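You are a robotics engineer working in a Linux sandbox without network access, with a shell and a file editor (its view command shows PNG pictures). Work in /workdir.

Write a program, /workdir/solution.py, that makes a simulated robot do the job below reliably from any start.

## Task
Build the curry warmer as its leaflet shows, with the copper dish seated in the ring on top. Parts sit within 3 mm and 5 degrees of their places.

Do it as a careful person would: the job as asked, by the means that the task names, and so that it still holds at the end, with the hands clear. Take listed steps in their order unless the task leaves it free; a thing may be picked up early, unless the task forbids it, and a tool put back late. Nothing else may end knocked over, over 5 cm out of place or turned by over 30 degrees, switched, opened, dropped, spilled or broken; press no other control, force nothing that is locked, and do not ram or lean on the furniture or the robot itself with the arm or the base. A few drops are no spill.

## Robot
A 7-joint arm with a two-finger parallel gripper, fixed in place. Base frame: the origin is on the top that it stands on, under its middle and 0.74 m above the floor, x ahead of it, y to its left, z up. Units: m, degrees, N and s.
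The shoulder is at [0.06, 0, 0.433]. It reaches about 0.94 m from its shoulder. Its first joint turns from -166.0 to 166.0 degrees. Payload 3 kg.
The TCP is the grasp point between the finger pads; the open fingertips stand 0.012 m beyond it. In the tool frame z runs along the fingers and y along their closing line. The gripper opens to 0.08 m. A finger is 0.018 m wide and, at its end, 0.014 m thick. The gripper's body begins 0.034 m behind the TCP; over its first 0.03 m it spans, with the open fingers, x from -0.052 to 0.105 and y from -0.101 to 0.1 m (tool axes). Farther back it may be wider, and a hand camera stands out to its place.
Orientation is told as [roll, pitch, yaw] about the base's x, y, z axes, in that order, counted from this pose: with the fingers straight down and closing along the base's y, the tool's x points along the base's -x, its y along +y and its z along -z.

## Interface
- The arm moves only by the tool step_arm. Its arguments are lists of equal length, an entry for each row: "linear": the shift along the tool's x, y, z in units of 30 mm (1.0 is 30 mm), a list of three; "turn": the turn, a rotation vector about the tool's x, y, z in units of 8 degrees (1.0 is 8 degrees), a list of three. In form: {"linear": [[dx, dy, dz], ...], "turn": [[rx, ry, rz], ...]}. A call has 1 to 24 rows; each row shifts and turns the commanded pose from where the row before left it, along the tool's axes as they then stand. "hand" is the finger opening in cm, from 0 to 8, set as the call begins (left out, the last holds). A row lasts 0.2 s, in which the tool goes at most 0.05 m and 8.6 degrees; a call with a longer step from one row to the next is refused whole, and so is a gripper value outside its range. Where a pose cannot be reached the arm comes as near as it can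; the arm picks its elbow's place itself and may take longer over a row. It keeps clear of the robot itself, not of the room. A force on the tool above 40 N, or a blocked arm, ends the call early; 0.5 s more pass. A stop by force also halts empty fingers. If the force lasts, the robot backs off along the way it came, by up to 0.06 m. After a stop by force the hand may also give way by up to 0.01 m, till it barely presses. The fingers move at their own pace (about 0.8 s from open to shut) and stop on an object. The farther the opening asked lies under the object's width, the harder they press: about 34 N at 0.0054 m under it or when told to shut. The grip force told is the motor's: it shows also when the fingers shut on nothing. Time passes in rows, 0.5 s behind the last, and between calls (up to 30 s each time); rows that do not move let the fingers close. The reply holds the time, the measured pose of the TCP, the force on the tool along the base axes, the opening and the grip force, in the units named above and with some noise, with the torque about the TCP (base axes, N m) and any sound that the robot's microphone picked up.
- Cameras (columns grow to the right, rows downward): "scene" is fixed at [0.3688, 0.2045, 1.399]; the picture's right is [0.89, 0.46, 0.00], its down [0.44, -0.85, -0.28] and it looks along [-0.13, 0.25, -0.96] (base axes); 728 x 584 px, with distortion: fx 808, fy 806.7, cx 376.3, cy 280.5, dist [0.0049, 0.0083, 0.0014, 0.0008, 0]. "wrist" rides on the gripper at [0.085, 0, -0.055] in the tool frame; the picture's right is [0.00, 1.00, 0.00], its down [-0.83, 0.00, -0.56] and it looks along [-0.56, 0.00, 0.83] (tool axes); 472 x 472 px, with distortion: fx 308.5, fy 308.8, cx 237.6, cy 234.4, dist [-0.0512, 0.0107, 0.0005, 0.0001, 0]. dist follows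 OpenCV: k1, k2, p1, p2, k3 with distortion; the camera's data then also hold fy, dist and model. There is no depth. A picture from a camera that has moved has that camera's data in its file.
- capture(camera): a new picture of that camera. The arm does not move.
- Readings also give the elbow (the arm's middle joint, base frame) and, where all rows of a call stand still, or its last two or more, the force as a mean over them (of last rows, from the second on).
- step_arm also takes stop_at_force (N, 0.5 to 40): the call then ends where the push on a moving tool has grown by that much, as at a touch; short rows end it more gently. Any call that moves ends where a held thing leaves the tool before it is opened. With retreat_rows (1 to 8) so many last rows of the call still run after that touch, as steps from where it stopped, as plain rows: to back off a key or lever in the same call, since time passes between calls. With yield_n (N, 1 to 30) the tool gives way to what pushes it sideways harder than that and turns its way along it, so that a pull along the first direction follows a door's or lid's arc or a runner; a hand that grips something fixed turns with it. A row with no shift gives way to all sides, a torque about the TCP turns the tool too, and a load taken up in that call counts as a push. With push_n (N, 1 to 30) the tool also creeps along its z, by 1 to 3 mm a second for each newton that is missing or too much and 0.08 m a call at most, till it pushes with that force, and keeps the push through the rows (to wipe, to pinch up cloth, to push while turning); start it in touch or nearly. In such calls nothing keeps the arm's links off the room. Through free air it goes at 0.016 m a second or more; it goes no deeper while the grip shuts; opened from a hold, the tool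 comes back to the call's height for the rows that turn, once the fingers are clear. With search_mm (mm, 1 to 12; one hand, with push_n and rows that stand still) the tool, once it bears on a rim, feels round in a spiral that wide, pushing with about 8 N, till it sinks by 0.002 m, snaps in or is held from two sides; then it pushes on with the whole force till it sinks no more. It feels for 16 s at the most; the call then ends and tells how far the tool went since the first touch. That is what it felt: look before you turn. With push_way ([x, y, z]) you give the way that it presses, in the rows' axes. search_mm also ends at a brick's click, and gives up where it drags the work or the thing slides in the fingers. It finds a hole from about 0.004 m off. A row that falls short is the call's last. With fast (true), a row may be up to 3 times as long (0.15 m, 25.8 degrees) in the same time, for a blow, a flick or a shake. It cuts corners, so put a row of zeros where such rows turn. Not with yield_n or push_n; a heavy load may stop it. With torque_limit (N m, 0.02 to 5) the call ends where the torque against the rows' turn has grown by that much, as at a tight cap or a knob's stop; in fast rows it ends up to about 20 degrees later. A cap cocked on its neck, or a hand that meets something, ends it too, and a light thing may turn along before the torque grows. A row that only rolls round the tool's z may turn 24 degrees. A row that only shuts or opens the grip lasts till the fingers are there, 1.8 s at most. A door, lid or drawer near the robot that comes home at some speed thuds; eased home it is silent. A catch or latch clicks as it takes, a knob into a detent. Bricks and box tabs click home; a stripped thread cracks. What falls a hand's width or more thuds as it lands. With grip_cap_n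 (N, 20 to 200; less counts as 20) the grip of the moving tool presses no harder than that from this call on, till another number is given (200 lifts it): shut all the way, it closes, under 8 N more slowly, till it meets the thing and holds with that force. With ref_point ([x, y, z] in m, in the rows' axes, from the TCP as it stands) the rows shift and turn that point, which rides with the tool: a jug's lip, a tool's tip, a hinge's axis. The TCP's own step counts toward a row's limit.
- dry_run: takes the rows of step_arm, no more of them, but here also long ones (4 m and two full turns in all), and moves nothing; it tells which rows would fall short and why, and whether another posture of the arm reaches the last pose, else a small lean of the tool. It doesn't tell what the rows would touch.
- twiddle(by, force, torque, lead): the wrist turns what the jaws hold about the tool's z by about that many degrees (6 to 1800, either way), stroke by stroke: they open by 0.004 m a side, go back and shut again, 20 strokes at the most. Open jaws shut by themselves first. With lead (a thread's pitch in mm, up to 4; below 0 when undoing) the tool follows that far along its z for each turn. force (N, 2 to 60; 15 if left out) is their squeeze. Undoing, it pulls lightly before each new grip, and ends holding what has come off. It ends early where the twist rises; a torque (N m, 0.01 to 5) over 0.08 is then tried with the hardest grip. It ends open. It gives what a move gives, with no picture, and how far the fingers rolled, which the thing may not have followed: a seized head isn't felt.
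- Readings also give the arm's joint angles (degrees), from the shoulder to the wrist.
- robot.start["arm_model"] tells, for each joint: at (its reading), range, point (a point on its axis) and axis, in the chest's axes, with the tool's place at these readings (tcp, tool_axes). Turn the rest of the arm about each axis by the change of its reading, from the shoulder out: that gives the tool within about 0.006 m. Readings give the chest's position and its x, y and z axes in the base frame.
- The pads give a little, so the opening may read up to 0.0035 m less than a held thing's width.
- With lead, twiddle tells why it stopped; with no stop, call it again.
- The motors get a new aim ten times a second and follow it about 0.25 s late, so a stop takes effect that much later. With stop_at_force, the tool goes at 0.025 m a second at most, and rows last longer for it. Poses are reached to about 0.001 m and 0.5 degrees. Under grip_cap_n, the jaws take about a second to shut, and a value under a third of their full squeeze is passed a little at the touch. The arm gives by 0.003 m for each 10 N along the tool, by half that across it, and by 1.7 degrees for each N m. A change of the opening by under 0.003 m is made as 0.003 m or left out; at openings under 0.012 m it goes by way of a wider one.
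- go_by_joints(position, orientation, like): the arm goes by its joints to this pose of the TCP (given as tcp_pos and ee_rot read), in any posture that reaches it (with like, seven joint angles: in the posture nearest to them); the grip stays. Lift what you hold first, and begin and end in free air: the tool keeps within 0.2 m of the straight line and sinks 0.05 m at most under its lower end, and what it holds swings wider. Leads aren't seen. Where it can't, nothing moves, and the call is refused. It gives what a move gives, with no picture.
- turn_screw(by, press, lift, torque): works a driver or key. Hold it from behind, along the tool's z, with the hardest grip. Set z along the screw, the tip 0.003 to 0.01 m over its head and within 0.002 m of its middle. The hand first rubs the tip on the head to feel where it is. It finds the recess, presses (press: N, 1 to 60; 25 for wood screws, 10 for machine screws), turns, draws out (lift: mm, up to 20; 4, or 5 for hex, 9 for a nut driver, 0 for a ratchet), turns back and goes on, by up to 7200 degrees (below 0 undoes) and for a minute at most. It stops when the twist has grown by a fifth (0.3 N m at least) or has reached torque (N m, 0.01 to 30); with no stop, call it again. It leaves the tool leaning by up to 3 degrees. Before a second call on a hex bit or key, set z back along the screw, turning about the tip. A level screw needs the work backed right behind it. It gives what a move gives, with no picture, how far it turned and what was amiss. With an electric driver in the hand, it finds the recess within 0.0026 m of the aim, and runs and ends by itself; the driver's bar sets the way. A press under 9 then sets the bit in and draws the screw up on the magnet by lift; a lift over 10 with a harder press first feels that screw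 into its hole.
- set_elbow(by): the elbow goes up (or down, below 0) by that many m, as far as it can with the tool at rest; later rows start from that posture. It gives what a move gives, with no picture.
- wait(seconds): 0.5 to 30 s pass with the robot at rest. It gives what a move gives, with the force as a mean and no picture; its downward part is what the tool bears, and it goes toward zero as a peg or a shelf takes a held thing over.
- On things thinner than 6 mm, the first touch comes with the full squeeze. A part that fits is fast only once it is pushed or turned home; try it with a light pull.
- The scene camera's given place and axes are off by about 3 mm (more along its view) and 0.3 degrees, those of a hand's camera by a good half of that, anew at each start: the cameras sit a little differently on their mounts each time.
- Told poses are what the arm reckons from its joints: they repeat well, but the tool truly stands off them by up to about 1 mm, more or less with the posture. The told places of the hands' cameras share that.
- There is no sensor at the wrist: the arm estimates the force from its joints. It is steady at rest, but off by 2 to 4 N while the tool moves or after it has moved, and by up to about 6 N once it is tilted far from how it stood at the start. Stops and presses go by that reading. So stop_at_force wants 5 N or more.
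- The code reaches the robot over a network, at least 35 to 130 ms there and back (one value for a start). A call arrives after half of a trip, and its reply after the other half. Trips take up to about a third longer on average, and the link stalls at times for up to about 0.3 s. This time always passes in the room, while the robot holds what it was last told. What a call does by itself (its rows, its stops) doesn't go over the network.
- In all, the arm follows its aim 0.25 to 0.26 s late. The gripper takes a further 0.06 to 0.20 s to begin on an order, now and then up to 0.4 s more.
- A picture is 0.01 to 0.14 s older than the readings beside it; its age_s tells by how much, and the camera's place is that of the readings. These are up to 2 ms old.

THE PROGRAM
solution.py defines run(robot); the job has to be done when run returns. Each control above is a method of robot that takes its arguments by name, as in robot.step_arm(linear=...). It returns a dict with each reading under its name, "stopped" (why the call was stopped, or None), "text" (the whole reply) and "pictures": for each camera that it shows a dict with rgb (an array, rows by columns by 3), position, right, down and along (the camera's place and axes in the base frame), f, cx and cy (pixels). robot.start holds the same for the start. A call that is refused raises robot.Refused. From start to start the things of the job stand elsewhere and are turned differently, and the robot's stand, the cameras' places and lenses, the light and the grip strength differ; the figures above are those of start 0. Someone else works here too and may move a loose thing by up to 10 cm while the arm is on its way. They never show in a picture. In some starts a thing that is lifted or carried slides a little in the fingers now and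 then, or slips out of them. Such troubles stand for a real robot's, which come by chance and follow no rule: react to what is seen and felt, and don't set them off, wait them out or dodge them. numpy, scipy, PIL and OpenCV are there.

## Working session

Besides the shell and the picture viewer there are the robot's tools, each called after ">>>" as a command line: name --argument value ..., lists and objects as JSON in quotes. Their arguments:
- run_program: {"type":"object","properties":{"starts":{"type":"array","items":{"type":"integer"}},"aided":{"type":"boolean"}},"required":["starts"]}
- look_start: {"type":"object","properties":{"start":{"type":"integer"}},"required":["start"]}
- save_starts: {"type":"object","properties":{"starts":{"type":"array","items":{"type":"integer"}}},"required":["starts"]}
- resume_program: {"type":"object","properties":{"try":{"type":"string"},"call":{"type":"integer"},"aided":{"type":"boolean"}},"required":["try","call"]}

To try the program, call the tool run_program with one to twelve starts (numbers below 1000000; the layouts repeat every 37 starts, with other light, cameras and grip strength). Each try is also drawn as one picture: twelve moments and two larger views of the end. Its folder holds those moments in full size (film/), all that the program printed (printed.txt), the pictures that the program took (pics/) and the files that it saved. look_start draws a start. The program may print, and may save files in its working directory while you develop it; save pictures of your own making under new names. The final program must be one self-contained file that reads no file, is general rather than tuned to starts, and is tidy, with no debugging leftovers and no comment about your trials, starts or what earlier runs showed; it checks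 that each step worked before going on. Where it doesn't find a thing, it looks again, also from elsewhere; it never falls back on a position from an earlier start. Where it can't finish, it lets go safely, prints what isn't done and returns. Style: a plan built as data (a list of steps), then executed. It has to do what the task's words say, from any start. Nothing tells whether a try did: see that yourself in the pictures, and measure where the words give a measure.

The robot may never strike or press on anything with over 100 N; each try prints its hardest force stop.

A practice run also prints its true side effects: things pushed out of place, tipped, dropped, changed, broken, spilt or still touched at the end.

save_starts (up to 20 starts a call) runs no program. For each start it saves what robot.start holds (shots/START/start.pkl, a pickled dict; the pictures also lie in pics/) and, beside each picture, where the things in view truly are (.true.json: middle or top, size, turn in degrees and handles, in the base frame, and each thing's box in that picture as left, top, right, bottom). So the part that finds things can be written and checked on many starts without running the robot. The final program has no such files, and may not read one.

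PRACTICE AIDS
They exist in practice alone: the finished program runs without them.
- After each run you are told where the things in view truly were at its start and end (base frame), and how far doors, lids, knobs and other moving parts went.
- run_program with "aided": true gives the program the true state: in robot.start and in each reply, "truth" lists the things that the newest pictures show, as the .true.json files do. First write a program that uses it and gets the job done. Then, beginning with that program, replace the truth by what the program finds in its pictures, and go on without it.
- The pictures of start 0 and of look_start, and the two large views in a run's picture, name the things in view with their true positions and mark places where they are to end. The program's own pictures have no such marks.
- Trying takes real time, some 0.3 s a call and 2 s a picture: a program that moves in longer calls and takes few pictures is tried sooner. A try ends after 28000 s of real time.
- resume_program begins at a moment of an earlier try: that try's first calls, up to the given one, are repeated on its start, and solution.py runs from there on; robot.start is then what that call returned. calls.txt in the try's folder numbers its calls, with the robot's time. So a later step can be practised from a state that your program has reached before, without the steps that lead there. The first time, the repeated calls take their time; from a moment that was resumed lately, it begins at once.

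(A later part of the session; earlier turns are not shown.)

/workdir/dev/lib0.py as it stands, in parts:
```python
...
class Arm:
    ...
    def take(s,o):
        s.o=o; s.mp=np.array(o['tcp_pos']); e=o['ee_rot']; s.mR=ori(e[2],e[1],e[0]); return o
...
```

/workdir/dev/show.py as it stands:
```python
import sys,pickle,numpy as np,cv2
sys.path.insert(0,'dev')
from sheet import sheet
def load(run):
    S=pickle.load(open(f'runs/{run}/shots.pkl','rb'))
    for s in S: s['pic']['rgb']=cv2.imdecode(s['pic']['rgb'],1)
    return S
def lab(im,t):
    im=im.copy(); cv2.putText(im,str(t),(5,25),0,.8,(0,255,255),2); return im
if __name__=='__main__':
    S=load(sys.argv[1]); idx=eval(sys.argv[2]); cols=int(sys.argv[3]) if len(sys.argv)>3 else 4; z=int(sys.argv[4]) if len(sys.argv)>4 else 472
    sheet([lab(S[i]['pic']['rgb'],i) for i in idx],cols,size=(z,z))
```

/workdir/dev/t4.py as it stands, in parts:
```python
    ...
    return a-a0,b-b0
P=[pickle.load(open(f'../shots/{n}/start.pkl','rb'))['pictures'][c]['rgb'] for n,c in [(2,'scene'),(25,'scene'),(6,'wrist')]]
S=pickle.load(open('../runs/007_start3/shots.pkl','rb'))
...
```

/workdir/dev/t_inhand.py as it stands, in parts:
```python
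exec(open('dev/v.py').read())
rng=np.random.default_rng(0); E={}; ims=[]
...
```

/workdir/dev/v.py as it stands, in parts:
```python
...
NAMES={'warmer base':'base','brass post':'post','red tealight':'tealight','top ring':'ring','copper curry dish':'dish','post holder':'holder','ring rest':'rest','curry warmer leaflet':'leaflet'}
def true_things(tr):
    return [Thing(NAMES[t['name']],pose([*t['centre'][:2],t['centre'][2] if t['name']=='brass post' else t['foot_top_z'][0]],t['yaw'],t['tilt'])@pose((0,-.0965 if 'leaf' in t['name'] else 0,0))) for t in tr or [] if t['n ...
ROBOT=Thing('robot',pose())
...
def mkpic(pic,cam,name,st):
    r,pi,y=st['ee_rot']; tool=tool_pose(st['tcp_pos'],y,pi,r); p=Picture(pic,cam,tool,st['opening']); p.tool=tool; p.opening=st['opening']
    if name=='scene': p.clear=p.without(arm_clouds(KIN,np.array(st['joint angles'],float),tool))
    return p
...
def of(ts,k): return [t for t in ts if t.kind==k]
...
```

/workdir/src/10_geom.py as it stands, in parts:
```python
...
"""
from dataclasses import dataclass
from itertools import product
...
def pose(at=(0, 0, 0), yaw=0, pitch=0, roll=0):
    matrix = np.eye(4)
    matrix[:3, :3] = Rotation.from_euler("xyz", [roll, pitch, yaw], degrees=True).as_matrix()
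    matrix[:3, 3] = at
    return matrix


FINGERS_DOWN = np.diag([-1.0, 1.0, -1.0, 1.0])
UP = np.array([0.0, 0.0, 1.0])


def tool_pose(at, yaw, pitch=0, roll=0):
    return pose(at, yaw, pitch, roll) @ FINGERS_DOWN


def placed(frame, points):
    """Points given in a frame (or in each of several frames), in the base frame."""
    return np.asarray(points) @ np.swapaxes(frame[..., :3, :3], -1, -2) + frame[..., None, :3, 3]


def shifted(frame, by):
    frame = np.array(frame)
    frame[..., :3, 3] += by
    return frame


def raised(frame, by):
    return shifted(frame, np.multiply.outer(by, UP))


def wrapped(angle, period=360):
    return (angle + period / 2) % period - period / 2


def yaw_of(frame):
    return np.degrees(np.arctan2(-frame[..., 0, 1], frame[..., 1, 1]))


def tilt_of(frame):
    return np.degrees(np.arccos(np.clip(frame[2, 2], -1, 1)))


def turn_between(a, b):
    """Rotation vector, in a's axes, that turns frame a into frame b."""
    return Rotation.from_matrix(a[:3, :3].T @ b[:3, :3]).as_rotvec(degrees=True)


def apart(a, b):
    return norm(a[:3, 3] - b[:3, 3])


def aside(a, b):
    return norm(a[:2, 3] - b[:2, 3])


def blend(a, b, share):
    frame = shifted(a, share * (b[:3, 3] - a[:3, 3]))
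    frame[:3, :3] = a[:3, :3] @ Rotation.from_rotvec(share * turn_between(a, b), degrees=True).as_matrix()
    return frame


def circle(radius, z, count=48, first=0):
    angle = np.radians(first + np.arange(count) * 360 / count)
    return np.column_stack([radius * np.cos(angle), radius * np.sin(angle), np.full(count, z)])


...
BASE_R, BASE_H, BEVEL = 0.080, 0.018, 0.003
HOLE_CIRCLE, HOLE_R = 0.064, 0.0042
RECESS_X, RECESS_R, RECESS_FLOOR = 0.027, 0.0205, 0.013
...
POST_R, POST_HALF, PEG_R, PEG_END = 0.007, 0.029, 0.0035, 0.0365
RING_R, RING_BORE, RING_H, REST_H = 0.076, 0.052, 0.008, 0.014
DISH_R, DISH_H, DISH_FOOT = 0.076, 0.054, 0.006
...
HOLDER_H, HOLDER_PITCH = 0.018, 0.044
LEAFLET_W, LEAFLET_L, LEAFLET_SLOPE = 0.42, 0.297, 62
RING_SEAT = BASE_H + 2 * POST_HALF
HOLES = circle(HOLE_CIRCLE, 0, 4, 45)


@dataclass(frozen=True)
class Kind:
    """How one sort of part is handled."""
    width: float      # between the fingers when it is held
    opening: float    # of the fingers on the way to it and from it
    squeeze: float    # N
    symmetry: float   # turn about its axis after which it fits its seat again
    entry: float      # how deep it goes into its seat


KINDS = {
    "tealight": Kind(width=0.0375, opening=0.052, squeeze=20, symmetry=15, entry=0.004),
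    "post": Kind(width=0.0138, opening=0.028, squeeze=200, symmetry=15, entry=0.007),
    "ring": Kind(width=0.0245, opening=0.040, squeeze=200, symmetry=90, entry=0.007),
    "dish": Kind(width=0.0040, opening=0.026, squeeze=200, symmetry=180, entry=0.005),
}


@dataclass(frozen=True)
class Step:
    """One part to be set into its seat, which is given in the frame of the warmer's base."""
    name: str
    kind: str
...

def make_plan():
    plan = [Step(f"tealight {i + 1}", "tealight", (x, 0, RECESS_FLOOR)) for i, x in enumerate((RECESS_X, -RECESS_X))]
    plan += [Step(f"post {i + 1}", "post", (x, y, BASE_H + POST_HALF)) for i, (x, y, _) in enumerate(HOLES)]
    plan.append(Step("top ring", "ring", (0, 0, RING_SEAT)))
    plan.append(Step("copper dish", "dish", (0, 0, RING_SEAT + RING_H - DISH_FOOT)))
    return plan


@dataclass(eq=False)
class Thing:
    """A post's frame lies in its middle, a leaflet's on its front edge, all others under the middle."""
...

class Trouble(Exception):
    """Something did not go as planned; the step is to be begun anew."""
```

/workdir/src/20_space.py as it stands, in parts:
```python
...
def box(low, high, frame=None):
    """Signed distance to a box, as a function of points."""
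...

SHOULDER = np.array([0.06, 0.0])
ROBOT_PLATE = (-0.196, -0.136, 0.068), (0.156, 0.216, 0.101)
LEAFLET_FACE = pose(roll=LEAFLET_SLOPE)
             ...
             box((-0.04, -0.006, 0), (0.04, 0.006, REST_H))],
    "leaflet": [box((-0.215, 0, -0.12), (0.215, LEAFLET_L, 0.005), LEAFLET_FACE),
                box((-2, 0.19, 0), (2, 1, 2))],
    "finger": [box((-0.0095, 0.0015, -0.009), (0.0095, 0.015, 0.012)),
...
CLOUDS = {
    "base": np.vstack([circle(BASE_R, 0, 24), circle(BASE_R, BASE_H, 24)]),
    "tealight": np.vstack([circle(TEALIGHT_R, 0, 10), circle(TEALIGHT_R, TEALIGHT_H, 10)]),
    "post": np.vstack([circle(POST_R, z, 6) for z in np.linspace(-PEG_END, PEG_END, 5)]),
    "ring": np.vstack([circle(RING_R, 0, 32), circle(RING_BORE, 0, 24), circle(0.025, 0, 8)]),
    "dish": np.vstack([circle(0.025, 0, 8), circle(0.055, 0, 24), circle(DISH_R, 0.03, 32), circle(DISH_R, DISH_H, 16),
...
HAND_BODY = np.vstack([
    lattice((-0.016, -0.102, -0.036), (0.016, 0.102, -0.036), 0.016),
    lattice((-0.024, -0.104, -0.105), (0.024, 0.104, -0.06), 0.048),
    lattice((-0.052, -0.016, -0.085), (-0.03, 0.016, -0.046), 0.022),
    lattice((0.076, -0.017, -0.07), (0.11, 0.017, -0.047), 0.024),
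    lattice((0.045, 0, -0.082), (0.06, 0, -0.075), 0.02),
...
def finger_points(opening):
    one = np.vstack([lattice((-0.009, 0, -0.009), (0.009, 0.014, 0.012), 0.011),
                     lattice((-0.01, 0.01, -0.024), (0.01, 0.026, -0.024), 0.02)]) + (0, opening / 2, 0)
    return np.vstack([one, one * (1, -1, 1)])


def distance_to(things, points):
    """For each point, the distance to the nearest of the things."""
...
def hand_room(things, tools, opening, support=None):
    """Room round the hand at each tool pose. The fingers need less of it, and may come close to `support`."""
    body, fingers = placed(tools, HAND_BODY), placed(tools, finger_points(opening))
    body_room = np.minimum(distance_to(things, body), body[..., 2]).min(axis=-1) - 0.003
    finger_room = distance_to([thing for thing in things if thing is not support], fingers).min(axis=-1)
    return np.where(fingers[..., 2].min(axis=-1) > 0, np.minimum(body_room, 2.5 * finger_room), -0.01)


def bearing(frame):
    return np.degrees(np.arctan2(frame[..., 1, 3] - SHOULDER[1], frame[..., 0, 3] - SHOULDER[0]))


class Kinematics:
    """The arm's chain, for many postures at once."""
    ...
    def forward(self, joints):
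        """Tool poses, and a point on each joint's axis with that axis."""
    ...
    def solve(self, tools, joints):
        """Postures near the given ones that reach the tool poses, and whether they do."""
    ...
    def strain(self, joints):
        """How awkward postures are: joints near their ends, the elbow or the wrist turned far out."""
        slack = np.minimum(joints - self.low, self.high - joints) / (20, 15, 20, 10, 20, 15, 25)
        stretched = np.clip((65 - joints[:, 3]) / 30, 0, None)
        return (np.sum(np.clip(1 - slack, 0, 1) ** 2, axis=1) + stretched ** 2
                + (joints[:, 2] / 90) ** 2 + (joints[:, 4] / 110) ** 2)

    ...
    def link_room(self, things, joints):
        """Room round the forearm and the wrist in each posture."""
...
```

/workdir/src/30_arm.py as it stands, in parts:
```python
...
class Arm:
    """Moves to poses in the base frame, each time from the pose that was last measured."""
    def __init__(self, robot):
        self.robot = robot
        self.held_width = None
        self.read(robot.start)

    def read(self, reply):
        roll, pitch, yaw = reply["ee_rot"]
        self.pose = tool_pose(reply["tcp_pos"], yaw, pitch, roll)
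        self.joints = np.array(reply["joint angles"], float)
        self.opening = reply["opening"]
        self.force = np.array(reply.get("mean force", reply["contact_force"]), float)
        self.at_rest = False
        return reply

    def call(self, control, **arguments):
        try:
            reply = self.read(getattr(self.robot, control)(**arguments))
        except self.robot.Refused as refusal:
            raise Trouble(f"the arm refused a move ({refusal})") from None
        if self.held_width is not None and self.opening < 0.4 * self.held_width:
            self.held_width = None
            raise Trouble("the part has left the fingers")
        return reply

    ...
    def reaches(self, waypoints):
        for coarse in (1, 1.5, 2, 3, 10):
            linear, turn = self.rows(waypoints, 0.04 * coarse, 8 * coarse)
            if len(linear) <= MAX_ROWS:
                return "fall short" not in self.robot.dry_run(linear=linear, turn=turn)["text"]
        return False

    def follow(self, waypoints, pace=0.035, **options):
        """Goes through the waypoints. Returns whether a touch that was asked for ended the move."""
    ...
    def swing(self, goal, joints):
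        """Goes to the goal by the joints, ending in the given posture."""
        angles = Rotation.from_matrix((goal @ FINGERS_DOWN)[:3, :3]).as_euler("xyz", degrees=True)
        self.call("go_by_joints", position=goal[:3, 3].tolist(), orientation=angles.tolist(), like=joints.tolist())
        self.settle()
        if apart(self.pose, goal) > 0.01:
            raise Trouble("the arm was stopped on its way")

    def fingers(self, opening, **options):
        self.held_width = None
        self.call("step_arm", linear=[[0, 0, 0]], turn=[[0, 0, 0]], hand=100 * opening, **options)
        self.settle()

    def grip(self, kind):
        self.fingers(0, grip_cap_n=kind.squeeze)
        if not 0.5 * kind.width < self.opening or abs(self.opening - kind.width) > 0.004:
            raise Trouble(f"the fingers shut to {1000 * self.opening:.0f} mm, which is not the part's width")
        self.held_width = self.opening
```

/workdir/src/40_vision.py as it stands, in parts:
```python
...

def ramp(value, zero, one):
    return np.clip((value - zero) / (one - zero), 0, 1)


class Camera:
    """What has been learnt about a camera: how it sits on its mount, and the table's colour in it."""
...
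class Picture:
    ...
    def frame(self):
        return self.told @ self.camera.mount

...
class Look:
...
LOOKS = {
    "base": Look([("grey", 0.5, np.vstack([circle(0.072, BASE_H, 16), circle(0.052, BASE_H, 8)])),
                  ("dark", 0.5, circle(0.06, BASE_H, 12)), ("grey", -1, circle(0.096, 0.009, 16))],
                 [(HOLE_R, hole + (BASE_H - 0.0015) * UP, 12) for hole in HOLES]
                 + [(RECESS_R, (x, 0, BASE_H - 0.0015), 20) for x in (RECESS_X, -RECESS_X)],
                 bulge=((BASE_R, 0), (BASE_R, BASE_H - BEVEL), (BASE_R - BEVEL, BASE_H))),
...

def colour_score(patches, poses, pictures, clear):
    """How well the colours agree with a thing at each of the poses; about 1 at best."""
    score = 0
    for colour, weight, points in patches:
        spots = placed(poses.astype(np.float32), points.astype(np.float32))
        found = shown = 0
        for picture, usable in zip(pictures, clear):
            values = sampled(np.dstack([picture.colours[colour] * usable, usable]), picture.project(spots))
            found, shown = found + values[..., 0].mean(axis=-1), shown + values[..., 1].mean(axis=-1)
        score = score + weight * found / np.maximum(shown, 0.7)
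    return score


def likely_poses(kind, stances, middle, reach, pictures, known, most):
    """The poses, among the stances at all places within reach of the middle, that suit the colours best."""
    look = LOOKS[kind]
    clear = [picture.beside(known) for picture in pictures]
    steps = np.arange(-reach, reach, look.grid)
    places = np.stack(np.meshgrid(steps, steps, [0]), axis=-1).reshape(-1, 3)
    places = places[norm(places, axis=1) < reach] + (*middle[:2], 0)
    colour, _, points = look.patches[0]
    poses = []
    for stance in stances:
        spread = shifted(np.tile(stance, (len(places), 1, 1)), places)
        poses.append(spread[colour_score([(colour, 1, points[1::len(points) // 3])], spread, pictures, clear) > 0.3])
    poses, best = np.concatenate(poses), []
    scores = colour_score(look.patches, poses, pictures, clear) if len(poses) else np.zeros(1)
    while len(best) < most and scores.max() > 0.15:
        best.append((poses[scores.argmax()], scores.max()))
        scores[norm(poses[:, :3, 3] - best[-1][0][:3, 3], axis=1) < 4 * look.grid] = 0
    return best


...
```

```bash
cd /workdir && python - <<'E'
s=open('src/10_geom.py').read()
a=s.index('@dataclass(frozen=True)\nclass Kind'); b=s.index('@dataclass(frozen=True)\nclass Step')
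s=s[:a]+'''@dataclass(frozen=True)
class Kind:
    """How one sort of part is handled."""
    width: float    # between the fingers when it is held
    opening: float  # of the fingers on the way to it and from it
    squeeze: float  # N at most
    symmetry: int   # turn about its axis after which it fits its seat again
    entry: float    # how deep it goes into its seat
    gap: float      # how far over its seat it is let go; below 0 it is pressed on
    push: float     # N at which setting it down ends
    play: tuple     # how it may shift and turn in the fingers, in the tool's axes


KINDS = {
    "tealight": Kind(0.0370, 0.052, 20, 10, 0.0050, 0.0012, 7, (0.001, 0.002, 0.003, 1, 2, 0)),
    "post": Kind(0.0138, 0.028, 200, 10, 0.0075, 0.0010, 12, (0.002, 0.002, 0.003, 1, 1, 1)),
    "ring": Kind(0.0245, 0.040, 200, 90, 0.0075, 0.0, 11, (0.003, 0.003, 0.004, 4, 3, 3)),
    "dish": Kind(0.0030, 0.026, 200, 180, 0.0060, -0.0005, 10, (0.002, 0.003, 0.004, 4, 3, 0)),
}


'''+s[b:]
open('src/10_geom.py','w').write(s)
s=open('src/20_space.py').read()
s=s.replace('''    "leaflet": [box((-0.215, 0, -0.12), (0.215, LEAFLET_L, 0.005), LEAFLET_FACE),
                box((-2, 0.19, 0), (2, 1, 2))],''','''    # The wall behind the leaflet, and the strip along it where other leaflets may stand.
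    "leaflet": [box((-2, 0, -1), (2, LEAFLET_L, 0.005), LEAFLET_FACE), box((-2, 0.19, 0), (2, 1, 2))],''')
open('src/20_space.py','w').write(s)
s=open('src/40_vision.py').read()
s=s.replace('''    colour, _, points = look.patches[0]
''','''    places = places[distance_to(of_kind(known, "robot", "leaflet"), places + 0.01 * UP) > 0]
    colour, _, points = look.patches[0]
''')
open('src/40_vision.py','w').write(s)
s=open('src/10_geom.py').read()
s=s.replace('''class Trouble(''','''def of_kind(things, *kinds):
    return [thing for thing in things if thing.kind in kinds]


def other_than(things, *left_out):
    return [thing for thing in things if thing not in left_out]


class Trouble(''')
open('src/10_geom.py','w').write(s)
E
cat > src/35_mover.py <<'E'
# ---------------------------------------------------------------- choosing poses and ways

OVER_ALL = 0.105      # higher than any loose thing
CARRY_HEIGHT = 0.042  # of a carried part's underside, where nothing tall stands
CAMERA_AT, CAMERA_ALONG = np.array([0.085, 0, -0.055]), np.array([-0.563, 0, 0.826])


def ranked(cost, most):
    return [i for i in np.argsort(cost)[:most] if np.isfinite(cost[i])]


def crowding(room):
    return np.where(room > 0.001, 3 * np.clip(1 - room / 0.022, 0, 1) ** 2, np.inf)


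def overhead(tools, least=0.045):
    """The tool poses lifted till the whole hand is over all loose things."""
    lowest = np.minimum(placed(tools, HAND_BODY)[..., 2].min(axis=-1), tools[..., 2, 3] - 0.015)
    return raised(tools, np.maximum(OVER_ALL - lowest, least))


def tip_depth(tools):
    """How far the fingertips reach below the TCP."""
    return tools[..., 2, 3] - placed(tools, finger_points(0.01))[..., 2].min(axis=-1)


def grasps(part):
    """Tool poses in which the fingers hold the part, and a cost for each."""
    yaws = np.arange(0, 360, 7.5)
    if part.kind == "tealight":
        options = [(raised(tool, 0.007 + tip_depth(tool)), abs(pitch) / 60)
                   for yaw in yaws for pitch in (-15, 0, 15, 30, 45, 55) for tool in [tool_pose((0, 0, 0), yaw, pitch)]]
    elif part.kind == "post":
        options = [(pose(roll=end) @ tool_pose((0, 0, z), yaw, pitch), abs(pitch) / 60 + 30 * (0.015 - z))
                   for yaw in (yaws if tilt_of(part.pose) < 5 else (0, 180))
                   for end in ((0,) if tilt_of(part.pose) < 5 else (0, 180))
                   for z in (0.015, 0.004, -0.006) for pitch in (-45, -38, -32, -20, 0, 15, 30, 45, 58, 68, 75)]
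    elif part.kind == "ring":
        options = [(pose(yaw=place) @ tool_pose((0, HOLE_CIRCLE, z), yaw, pitch),
                    abs(pitch) / 40 + abs(wrapped(place, 90)) / 200 + 60 * z)
                   for place in range(0, 360, 15) for yaw in (0, 180) for pitch in (0, 15, 30) for z in (0.002, 0.013)]
    else:
        options = [(pose(yaw=side + place) @ tool_pose((0, 0.0718, 0.042), 0, 0, -14) @ pose(yaw=yaw, pitch=pitch),
                    abs(place) / 200 + pitch / 30)
                   for side in (0, 180) for place in range(-48, 49, 16) for yaw in (0, 180) for pitch in (0, 20)]
    grips, cost = map(np.array, zip(*options))
    tools = part.pose @ grips
    if part.kind == "post":
        if tilt_of(part.pose) > 65:
            tools = raised(tools, tip_depth(tools) - POST_R + 0.0015)
        cost[placed(inv(tools) @ part.pose, CLOUDS["post"])[..., 2].min(axis=1) < -0.032] = np.inf
    return tools[np.isfinite(cost)], cost[np.isfinite(cost)]


def seats(step, base):
    """All poses in which the part of this step is seated."""
    ends = (0, 180) if step.kind == "post" else (0,)
    return base.pose @ np.array([pose(step.seat, yaw, 0, end) for yaw in range(0, 360, KINDS[step.kind].symmetry)
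                                 for end in ends])


class Mover:
    """Picks tool poses and ways that suit the arm and keep it, and the part that it holds, clear of the things."""

    def __init__(self, arm, things):
        self.arm, self.things = arm, things
        self.kinematics = Kinematics(arm.robot.start)

    def load(self):
        """Points of the held part, or else of the fingers, in the tool's axes."""
        held = self.arm.held
        return placed(inv(self.arm.grip), CLOUDS[held.kind]) if held else finger_points(self.arm.opening)

    def room(self, tools):
        things = other_than(self.things, self.arm.held)
        return np.minimum(hand_room(things, tools, self.arm.opening),
                          distance_to(things, placed(tools, self.load())).min(axis=-1))

    def rate(self, tools, opening, part=None, support=None, tops=None):
        """Cost of each tool pose with the straight way from its top pose, and the postures at the top."""
        things = other_than(self.things, part, self.arm.held)
        tops = overhead(tools) if tops is None else tops
        cost, postures = np.zeros(len(tools)), np.zeros((len(tools), 7))
        for share in (0, 0.25, 0.6, 1):
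            left = np.isfinite(cost)
            way = (tools + share * (tops - tools))[left]
            near_robot = crowding(0.001 + 0.5 * hand_room(of_kind(things, "robot"), way, opening))
            cost[left] = np.maximum(cost[left], crowding(hand_room(things, way, opening, support)) + near_robot)
        left = np.isfinite(cost)
        if left.any():
            top_joints, top_strain = self.kinematics.postures(tops[left])
            joints, reached = self.kinematics.solve(tools[left], top_joints)
            room = np.minimum(self.kinematics.link_room(things, joints), self.kinematics.link_room(things, top_joints))
            cost[left] += np.where(reached, np.maximum(top_strain, self.kinematics.strain(joints)), np.inf) + crowding(room)
            postures[left] = top_joints
        return cost, postures

    def effort(self, joints):
        return np.abs(joints - self.arm.joints).max(axis=1) / 180

    def best_grasps(self, part, goals, support, failed):
        """Tool poses, with postures over them, in which the part can be both taken and brought to one of the goals."""
        tools, cost = grasps(part)
        opening = KINDS[part.kind].opening
        taking, joints = self.rate(tools, opening, part)
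        cost, counted = cost + taking, np.zeros(len(tools), bool)
        for _ in range(150):
            unlike_failed = sum(2 * ramp(norm(tools - tool, axis=(1, 2)), 0.45, 0) for tool in failed)
            best = np.argmin(cost + unlike_failed - 0.4 * counted)
            if not np.isfinite(cost[best]):
                return
            if counted[best]:
                cost[best] = np.inf
                yield tools[best], joints[best]
            else:
                cost[best] += self.rate(goals @ inv(part.pose) @ tools[best], opening, part, support)[0].min()
                counted[best] = True

    def swing_is_clear(self, start, end):
        joints = np.linspace(start, end, 20)
        tools = self.kinematics.forward(joints)[0]
        room = np.minimum(self.room(tools), self.kinematics.link_room(other_than(self.things, self.arm.held), joints))
        lowest = placed(tools, np.vstack([HAND_BODY, self.load()]))[..., 2].min(axis=1)
        stray = norm(tools[:, :3, 3] - np.linspace(tools[0, :3, 3], tools[-1, :3, 3], 20), axis=1)
        return (room.min() > min(0.025, room[0] - 0.002, room[-1] - 0.002) and stray.max() < 0.17
                and lowest.min() > min(OVER_ALL, lowest[0], lowest[-1]) - 0.012
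                and tools[:, 2, 3].min() > tools[[0, -1], 2, 3].min() - 0.04)

    def travel(self, goal, joints):
        """Swings the hand to the goal, over the top where the direct way is not clear."""
        here = self.arm.pose
        toward = (bearing(here) + bearing(goal)) / 2
        crest = pose((*SHOULDER, 0), toward) @ tool_pose((0.4, 0, 0.34), -(self.arm.joints[6] + joints[6]) / 2)
        stops = np.array([raised(here, 0.08), crest, raised(goal, 0.08), goal])
        seeds = np.array([self.arm.joints, self.kinematics.postures(crest[None])[0][0], joints, joints])
        postures, reached = self.kinematics.solve(stops, seeds)
        for route in ([3], [0, 3], [2, 3], [0, 2, 3], [1, 3], [0, 1, 3], [1, 2, 3], [0, 1, 2, 3]):
            chain = [self.arm.joints, *postures[route]]
            if reached[route].all() and all(map(self.swing_is_clear, chain, chain[1:])):
                for stop in route:
                    self.arm.swing(stops[stop], postures[stop])
                return
        raise NoWay("there is no clear way for the hand")

    def look_out(self, toward):
        """Goes high up, with the wrist camera over the table at this bearing."""
        goal = pose((*SHOULDER, 0), toward) @ tool_pose((0.36, 0, 0.42), 0, 22)
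        self.travel(goal, self.kinematics.postures(goal[None])[0][0])

    def view(self, thing, distance, unlike):
        """Aims the wrist camera at the thing, from another side than the given pictures do."""
        point = placed(thing.pose, CLOUDS[thing.kind]).mean(axis=0)
        tools = np.array([tool_pose(point, yaw, pitch) for yaw in range(0, 360, 20) for pitch in (-20, 0, 15, 34, 55, 70)])
        sights = tools[:, :3, :3] @ CAMERA_ALONG
        tools = overhead(shifted(tools, -distance * sights - tools[:, :3, :3] @ CAMERA_AT), 0)
        tools = raised(tools, np.maximum(OVER_ALL - placed(tools, self.load())[..., 2].min(axis=1), 0))
        cost, joints = self.rate(tools, 0.08, tops=tools)
        cost += 0.5 * self.effort(joints) + 4 * np.abs(sights[:, 2] + 0.85) + crowding(self.room(tools) / 2)
        cost += 10 * np.maximum(norm(placed(tools, [(0, 0, -0.2)])[:, 0, :2] - point[:2], axis=1) - 0.12, 0)
        rays = point + np.linspace(0.1, 1, 24)[:, None, None] * (placed(tools, [CAMERA_AT])[:, 0] - point)
        cost += 4 * ramp(distance_to(other_than(self.things, thing, self.arm.held), rays).min(axis=0), 0.015, 0)
        for picture in unlike:
            cost += 3 * ramp(sights @ picture.frame[:3, 2], 0.7, 1)
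        for i in ranked(cost, 12):
            with suppress(NoWay):
                return self.travel(tools[i], joints[i])
        raise NoWay("there is no place to look from")

    def arc(self, start, goal, spin):
        """Tool poses from start to goal that sweep round the robot while the hand turns by `spin`."""
        reach = [norm(frame[:2, 3] - SHOULDER) for frame in (start, goal)]
        unspun = pose(yaw=-spin) @ goal
        count = int(max(aside(start, goal) / 0.025, abs(spin) / 12, norm(turn_between(start, unspun)) / 12)) + 3
        tools = []
        for share in np.linspace(0, 1, min(count, 18)):
            tool = pose(yaw=share * spin) @ blend(start, unspun, share)
            toward = np.interp(share, (0, 1), (bearing(start), bearing(goal)))
            tool[:2, 3] = SHOULDER + circle(np.interp(share, (0, 1), reach), 0, 1, toward)[0, :2]
            tools.append(tool)
        return np.array(tools)

    def carrying_way(self, start, goal, joints):
        """A way to over the goal that keeps the held part low, but clear of all things; empty if there is none."""
        expected = bearing(goal) - bearing(start) - joints[6] + self.arm.joints[6]
        tools = self.arc(start, goal, expected + wrapped(yaw_of(goal) - yaw_of(start) - expected))
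        tools = raised(tools, CARRY_HEIGHT - placed(tools, np.vstack([self.load(), HAND_BODY]))[..., 2].min(axis=1))
        for _ in range(40):
            low = self.room(tools) < 0.02
            if not low.any():
                tools[:, 2, 3] = ndimage.maximum_filter1d(tools[:, 2, 3], 3)
                return list(tools)
            tools = raised(tools, 0.005 * low)
        return []

    def carry(self, goals, support):
        """Brings the held part over the best of the goals, which are poses of the part, and returns that one."""
        here, tools = self.arm.pose, goals @ self.arm.grip
        cost, joints = self.rate(tools, KINDS[self.arm.held.kind].opening, support=support)
        order = ranked(cost + 0.4 * self.effort(joints), 8)
        side_steps = shifted(np.tile(here, (4, 16, 1, 1)), [circle(far, 0, 16) for far in (0.01, 0.02, 0.035, 0.05)])
        side_step = side_steps[-1, np.argmax(self.room(side_steps).min(axis=0) + 0.3 * hand_room(
            of_kind(self.things, "robot"), side_steps[-1], self.arm.opening))]
        for start, i in product((here, side_step), order):
            way = self.carrying_way(start, tools[i], joints[i])
            if way and self.arm.reaches([start, *way, tools[i]]):
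                self.arm.follow([start, *way], 0.02)
                return goals[i]
        for start, i in product((here, side_step), order):
            way = [start, overhead(start, 0.1)]
            if self.arm.reaches(way):
                self.arm.follow(way, 0.02)
                with suppress(NoWay):
                    self.travel(overhead(tools[i], 0.1), joints[i])
                    if self.arm.reaches([tools[i]]):
                        return goals[i]
                break
        raise NoWay("there is no way to carry the part")


E
python - <<'E'
s=open('/workdir/src/30_arm.py').read()
s=s.replace('''        self.held_width = None
        self.read(robot.start)''','''        self.held = None  # the part between the fingers
        self.grip = None  # the tool's pose in that part's frame
        self.read(robot.start)''')
s=s.replace('''        self.force = np.array(reply.get("mean force", reply["contact_force"]), float)
''','')
s=s.replace('raise Trouble(f"the arm refused','raise NoWay(f"the arm refused')
s=s.replace('''        if self.held_width is not None and self.opening < 0.4 * self.held_width:
            self.held_width = None
            raise Trouble("the part has left the fingers")
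''','''        if self.held:
            self.held.pose = self.pose @ inv(self.grip)
            if self.opening < 0.4 * KINDS[self.held.kind].width:
                self.held = None
                raise Trouble("the part has left the fingers")
''')
s=s.replace('''        self.held_width = None
        self.call("step_arm"''','''        self.held = None
        self.call("step_arm"''')
a=s.index('    def grip(self')
s=s[:a]+'''    def take(self, part):
        kind = KINDS[part.kind]
        self.fingers(0, grip_cap_n=kind.squeeze)
        if self.opening < 0.5 * kind.width or abs(self.opening - kind.width) > 0.004:
            raise Trouble(f"the fingers shut to {1000 * self.opening:.0f} mm, which is not the part's width")
        self.held, self.grip = part, inv(part.pose) @ self.pose


'''
open('/workdir/src/30_arm.py','w').write(s)
s=open('/workdir/src/10_geom.py').read()
s=s.replace('from dataclasses','from contextlib import suppress\nfrom dataclasses')
s+='''class NoWay(Trouble):
    """The arm cannot go where it was meant to, and has stayed in free air."""


'''
ramp='''def ramp(value, zero, one):
    return np.clip((value - zero) / (one - zero), 0, 1)


'''
s=s.replace('def circle(',ramp+'def circle(')
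open('/workdir/src/10_geom.py','w').write(s)
s=open('/workdir/src/40_vision.py').read().replace(ramp,''); open('/workdir/src/40_vision.py','w').write(s)
E
cat > dev/layouts.py <<'E'
exec(open('dev/v.py').read())
L={}
for n in range(37):
    st=pickle.load(open(f'shots/{n}/start.pkl','rb')); p=mkpic(st['pictures']['scene'],Camera(),'scene',st); T=[]
    for c in ('scene','wrist'):
        tr=json.load(open(f'shots/{n}/pics/000_{c}.true.json'))
        for t in true_things(tr if isinstance(tr,list) else tr['things']):
            if all(apart(t.pose,o.pose)>.005 for o in of(T,t.kind)): T.append(t)
    if not of(T,'leaflet'): T.append(Thing('leaflet',likely_poses('leaflet',[pose(yaw=y) for y in range(0,360,4)],SHOULDER,.95,[p],[ROBOT],1)[0][0]))
    L[n]=[(t.kind,t.pose) for t in T]
    if len(T)!=12: print(n,{k:len(of(T,k)) for k in NAMES.values() if len(of(T,k))!={'post':4,'tealight':2}.get(k,1)})
pickle.dump(L,open('dev/layouts.pkl','wb'))
E
python dev/layouts.py
cat > dev/t_plan.py <<'E'
exec(open('dev/v.py').read())
import types
L=pickle.load(open('dev/layouts.pkl','rb'))
def world(n):
    st=pickle.load(open(f'shots/{n}/start.pkl','rb')); T=[ROBOT]+[Thing(k,p.copy()) for k,p in L[n]]
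    return T,Mover(Arm(types.SimpleNamespace(start=st)),T)
def pit(g): return round(float(Rotation.from_matrix((g@FINGERS_DOWN)[:3,:3]).as_euler('xyz',degrees=True)[1]))
if __name__=='__main__':
  for n in eval(sys.argv[1]):
    T,mv=world(n); done=[]; line=f'{n:2d}'; t0=time.time()
    if not of(T,'base'): continue
    base=of(T,'base')[0]
    for step in make_plan():
        c=[t for t in of(T,step.kind) if t not in done]
        if not c: continue
        part=max(c,key=lambda t:norm(t.pose[:2,3]-SHOULDER)); S=seats(step,base); g=next(mv.best_grasps(part,S,base,[]),None); o=KINDS[part.kind].opening
        line+=f' {step.kind[0]}'+('NONE' if g is None else '%.1f/%.1f'%(mv.rate(g[0][None],o,part)[0][0],mv.rate(S@inv(part.pose)@g[0],o,part,base)[0].min())+(f'@{pit(g[0])}' if pit(g[0]) else ''))
        part.pose=S[0]; done.append(part)
    print(line.replace('0.','.'),'%ds'%(time.time()-t0))
E
timeout 550 python dev/t_plan.py "range(37)"
```

```text
0 {'rest': 0}
6 {'holder': 0}
9 {'ring': 0, 'rest': 0}
10 {'holder': 0, 'rest': 0}
12 {'rest': 0}
14 {'holder': 0}
15 {'holder': 0}
16 {'holder': 0, 'rest': 0}
17 {'rest': 0}
19 {'rest': 0}
20 {'rest': 0}
23 {'holder': 0, 'rest': 0}
24 {'holder': 0, 'rest': 0}
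26 {'tealight': 1, 'rest': 0}
27 {'post': 3, 'rest': 0}
28 {'rest': 0}
29 {'holder': 0, 'rest': 0}
31 {'rest': 0}
32 {'rest': 0}
34 {'holder': 0}
 0 t.0/.0 t.1/.0@-15 p.0/.0 p.0/.0 p.1/.0 p.0/.0@-20 r.0/.0 d.0/.0 4s
 1 t.0/.0 t.0/.0 p.0/.0@-20 p.0/.0@30 p.1/.0@30 p.0/.0@30 r.5/.0 d.0/.0 3s
 2 t.0/.0 t4.5/.5@45 p.1/.0 p.0/.0@15 p.0/.0@30 p.0/.2@45 r.0/.0 d.0/.0 4s
 3 t.3/.0@-15 t.1/.0@15 p.0/.0 p.0/.0 p.0/.0 p.0/.0@15 r.0/.0 d.0/.0 4s
 4 t.0/.0 t.0/.0@15 p.0/.0 p.2/.0 p.0/.1@-20 p.0/.0@30 r.0/.0 d.1/.0 3s
 5 t.0/.0 t.0/.0 p.0/.0 p.0/.0 p.1/.0 p.0/.0@30 r.0/.0 d.0/.0 4s
 6 t.0/.0 t.0/.0 p.0/.0 p.0/.0 p.1/.0 p.1/.0@-20 r.0/.0 d.0/.1 4s
 7 t.0/.0 t1.5/.7@45 p.1/.0 p.0/.0@-20 p.1/.0@-20 p.0/.0@30 r.0/.0 d.0/.2 3s
 8 t.0/.0 t.1/.0@15 p.0/.0 p.0/.0 p.0/.0 p.0/.0@15 r.0/.0 d.0/.0 4s
 9 t.0/.0 t.0/.0 p.0/.0 p.0/.0 p.0/.0 p.1/.0@15 d.0/.0 3s
10 t.0/.0 t.0/.0@15 p.0/.0 p.0/.0 p.0/.0 p.0/.0 r.0/.0 d.0/.0 4s
11 t.0/.0 t1.6/1.3@45 p.0/.0 p.1/.0 p.1/.0@-20 p.6/.0@-32 r.0/.0 d.0/.0 4s
12 t.0/.0 t.0/.0 p.0/.0 p.0/.0 p.0/.0 p.1/.0 r.0/.0 d.0/.0 4s
13 t.0/.0 t.0/.0 p.0/.0 p.0/.0@-20 p.0/.0@30 p.2/.0@30 r.0/.0 d.0/.0 3s
14 t.0/.0 t.0/.0 p.0/.0@-20 p.0/.0@30 p.0/.1@-32 p.0/.0@45 r.5/.0 d.0/.0 4s
15 t.0/.0 t.0/.0 p.0/.0 p.1/.0 p.0/.0@15 p.0/.0@30 r.0/.0 d.0/.0 4s
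16 t.0/.0 t.0/.0@15 p.0/.0@-20 p.0/.0@30 p.0/.0@-32 p.2/.0@-32 r.0/.0 d.0/.0 3s
17 t.0/.0 t.0/.0 p.0/.0 p.1/.0 p.0/.0@15 p.1/.1@-20 r.0/.0 d.0/.0 4s
18 t.0/.0 t.0/.0@15 p.0/.0 p.0/.0 p.0/.0@15 p.1/.1@-20 r.0/.0 d.1/.0 5s
19 t.0/.0 t.0/.0 p.2/.0 p.0/.0@-20 p.2/.0@30 pNONE r.0/.0 d.0/.0 3s
20 t.0/.0 t.5/.0 p.0/.0 p.0/.0 p.0/.0@-20 p.0/.0@30 r.0/.0 d.0/.0 3s
21 t.0/.4 t.4/.0@15 p.0/.0 p.0/.0 p.0/.0@15 p.0/.4@15 r.0/.0 d.0/.1 8s
22 t.0/.0 t.1/.0@15 p.0/.0 p.0/.0 p.0/.0@15 p.0/.0@-20 r.0/.0 d.0/.1 4s
23 t.0/.0 t.0/.0 p.1/.0@-20 p.0/.0@30 p.0/.4@45 p.3/.2@58 r.0/.0 d.0/.0 3s
24 t.0/.0 t.0/.0 p.0/.0 p.0/.0 p.0/.0@-20 p.1/.1@-20 r.0/.0 d.0/.0 3s
25 t.0/.0 t.0/.0 p.0/.0 p.0/.0 p.0/.0 p.0/.0@-20 r.0/.0 d.0/.0 4s
26 t.1/.0@30 p.0/.0@15 p.0/.0@30 p.7/.0@-32 p5.4/.0@-20 r.0/.0 d.0/.0 2s
27 t.0/.0 t.0/.0 p.0/.0@30 p.0/.0@45 p.2/.4@58 r.0/.0 d.0/.0 2s
28 t.0/.0 t.0/.0@15 p.0/.0 p.0/.0 p.0/.0@15 p.1/.0@-20 r.0/.0 d.0/.0 4s
29 t.0/.0 t.1/.0@15 p.2/.0 p.0/.0@15 p.0/.0@30 p.1/.1@-32 r.0/.0 d.0/.0 4s
30 t.0/.0 t.1/.0 p.0/.0@15 p.0/.0@-20 p.0/.0@30 p.0/.0@45 r.0/.0 d.0/.0 4s
31 t.0/.0 t.0/.0 p.0/.0 p.0/.0 p.0/.0 p.2/.0 r.0/.0 d.0/.0 4s
32 t.0/.0 t.0/.0 p.0/.0 p.1/.0 p.0/.0@15 p.0/.0@30 r.0/.0 d.0/.0 4s
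33 t.0/.0 t.0/.0 p.0/.0 p.0/.0 p.0/.0 p.0/.0 r.1/.0 d.0/.0 4s
34 t.1/.0 t.0/.0 p.0/.0 p.0/.0@15 p.1/.0@-20 p.1/.1@-32 r.0/.0 d.0/.0 4s
35 t.0/.0 t.0/.0 p.1/.0 p.0/.0@-20 p.1/.2@-20 p.0/.0@-20 r.0/.0 d.0/.0 3s
36 t.0/.5@15 t.0/.0@15 p.0/.5 p.0/.0 p.0/.4@15 pNONE r.0/.1 d.0/.2 14s
```

```bash
cd /workdir && python - <<'E'
s=open('src/35_mover.py').read()
a=s.index('        cost, counted = cost + taking'); b=s.index('    def swing_is_clear')
s=s[:a]+'''        cost, grips, counted = cost + taking, inv(part.pose) @ tools, np.zeros(len(tools), bool)
        while np.isfinite(cost).any():
            like_failed = sum(2 * ramp(norm(tools - tool, axis=(1, 2)), 0.45, 0) for tool in failed)
            best = np.argmin(cost + like_failed - 0.2 * counted)
            if counted[best]:
                cost[best] = np.inf
                yield tools[best], joints[best]
            else:
                telling = grips[:, 2:3] if part.kind in ("tealight", "post") else grips
                alike = norm(telling - telling[best], axis=(1, 2)) < 1e-4
                cost[alike] += self.rate(goals @ grips[best], opening, part, support)[0].min()
                counted |= alike

'''+s[b:]
s=s.replace('''def grasps(part):''','''def leaning(pitch):
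    """Cost of a leaning hand; more where the camera comes low."""
    return max(pitch / 60, -pitch / 22)


def grasps(part):''').replace("abs(pitch) / 60","leaning(pitch)")
open('src/35_mover.py','w').write(s)
s=open('src/10_geom.py').read()
a=s.index('def make_plan'); b=s.index('@dataclass(eq=False)')
s=s[:a]+'''def make_plan(base):
    """The leaflet's steps. Like seats are filled from the robot outward, which leaves the hand most room."""
    def outward(places):
        return sorted(places, key=lambda place: norm(placed(base.pose, [place])[0, :2] - SHOULDER))

    recesses = outward([(x, 0, RECESS_FLOOR) for x in (RECESS_X, -RECESS_X)])
    holes = outward([(x, y, BASE_H + POST_HALF) for x, y, _ in HOLES])
    return [*[Step(f"tealight {i}", "tealight", seat) for i, seat in enumerate(recesses, 1)],
            *[Step(f"post {i}", "post", seat) for i, seat in enumerate(holes, 1)],
            Step("top ring", "ring", (0, 0, RING_SEAT)),
            Step("copper dish", "dish", (0, 0, RING_SEAT + RING_H - DISH_FOOT))]


'''+s[b:]
s=s.replace('UP = np.array([0.0, 0.0, 1.0])\n','UP = np.array([0.0, 0.0, 1.0])\nSHOULDER = np.array([0.06, 0.0])\n')
open('src/10_geom.py','w').write(s)
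s=open('src/20_space.py').read().replace('SHOULDER = np.array([0.06, 0.0])\n',''); open('src/20_space.py','w').write(s)
s=open('src/40_vision.py').read()
s=s.replace('''

def colour_score''','''LOOKS["holder"] = Look([(colour, weight, np.vstack([points + place for place in HOLDER_PLACES]))
                        for colour, weight, points in LOOKS["post"].patches], grid=0.005)


def colour_score''')
open('src/40_vision.py','w').write(s)
s=open('src/10_geom.py').read()
s=s.replace("HOLES = circle(HOLE_CIRCLE, 0, 4, 45)\n","HOLES = circle(HOLE_CIRCLE, 0, 4, 45)\nHOLDER_PLACES = [(HOLDER_PITCH * (i - 1.5), 0, HOLDER_H + POST_HALF) for i in range(4)]\n")
open('src/10_geom.py','w').write(s)
E
sed -i 's/make_plan()/make_plan(base)/' dev/t_plan.py; python dev/t_plan.py "[2,7,11,19,21,23,26,27,36]"
cat > /tmp/q.py <<'E'
exec(open('dev/v.py').read())
L=pickle.load(open('dev/layouts.pkl','rb')); O=[]
for n in range(37):
    st=pickle.load(open(f'shots/{n}/start.pkl','rb')); p=mkpic(st['pictures']['scene'],Camera(),'scene',st)
    B=[bearing(q) for k,q in L[n] if k in KINDS or k=='base']; lf=[bearing(q) for k,q in L[n] if k=='leaflet'][0]
    F=p.frame; hit=pose(F[:3,3]-F[:3,2]*F[2,3]/F[2,2]); m=bearing(hit)
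    O.append((min(B)-m,max(B)-m,lf-m,norm(hit[:2,3]-SHOULDER)*100,m))
print(np.percentile(O,[0,10,50,90,100],axis=0).round())
E
python /tmp/q.py
```

```text
 2 t.0/.0 t4.5/.5@45 p.1/.0 p.0/.0@15 p.0/.0@30 p.0/.0@45 r.0/.0 d.0/.0 4s
 7 t.0/.0 t1.5/.5@45 p.1/.0 p.2/.0@15 p.0/.0@30 p.0/.0@30 r.0/.0 d.0/.2 3s
11 t.0/.0 t1.6/.6@45 p.0/.0 p.1/.0 p.0/.0@30 p.6/.0@30 r.0/.0 d.0/.0 3s
19 t.0/.0 t.0/.0 p.2/.0 p.2/.0@15 p.2/.0@30 pNONE r.0/.0 d.0/.0 3s
21 t.0/.4 t.4/.0@15 p.0/.4@15 p.0/.4 p.0/.0 p.0/.0 r.0/.0 d.0/.1 4s
23 t.0/.0 t.0/.0 p.0/.0@30 p.0/.0@30 p.0/.0@45 p.3/.0@58 r.0/.0 d.0/.0 3s
26 t.1/.0@30 p.0/.0@15 p.0/.0@30 p.8/.0@30 p5.7/.0@15 r.0/.0 d.0/.0 2s
27 t.0/.0 t.0/.0 p.0/.0@30 p.0/.0@45 p.2/.0@58 r.0/.0 d.0/.0 2s
36 t.0/.5@15 t.0/.0@15 p.0/.2@30 p.0/.1@15 p.0/.0@15 p.0/.0 r.0/.1 d.0/.2 5s
[[-41.   5.  -6.  30. -78.]
 [-30.  18.   5.  40. -62.]
 [-17.  27.  17.  47.  42.]
 [ -9.  42.  25.  55.  82.]
 [ 11. 100.  46.  66.  92.]]
```

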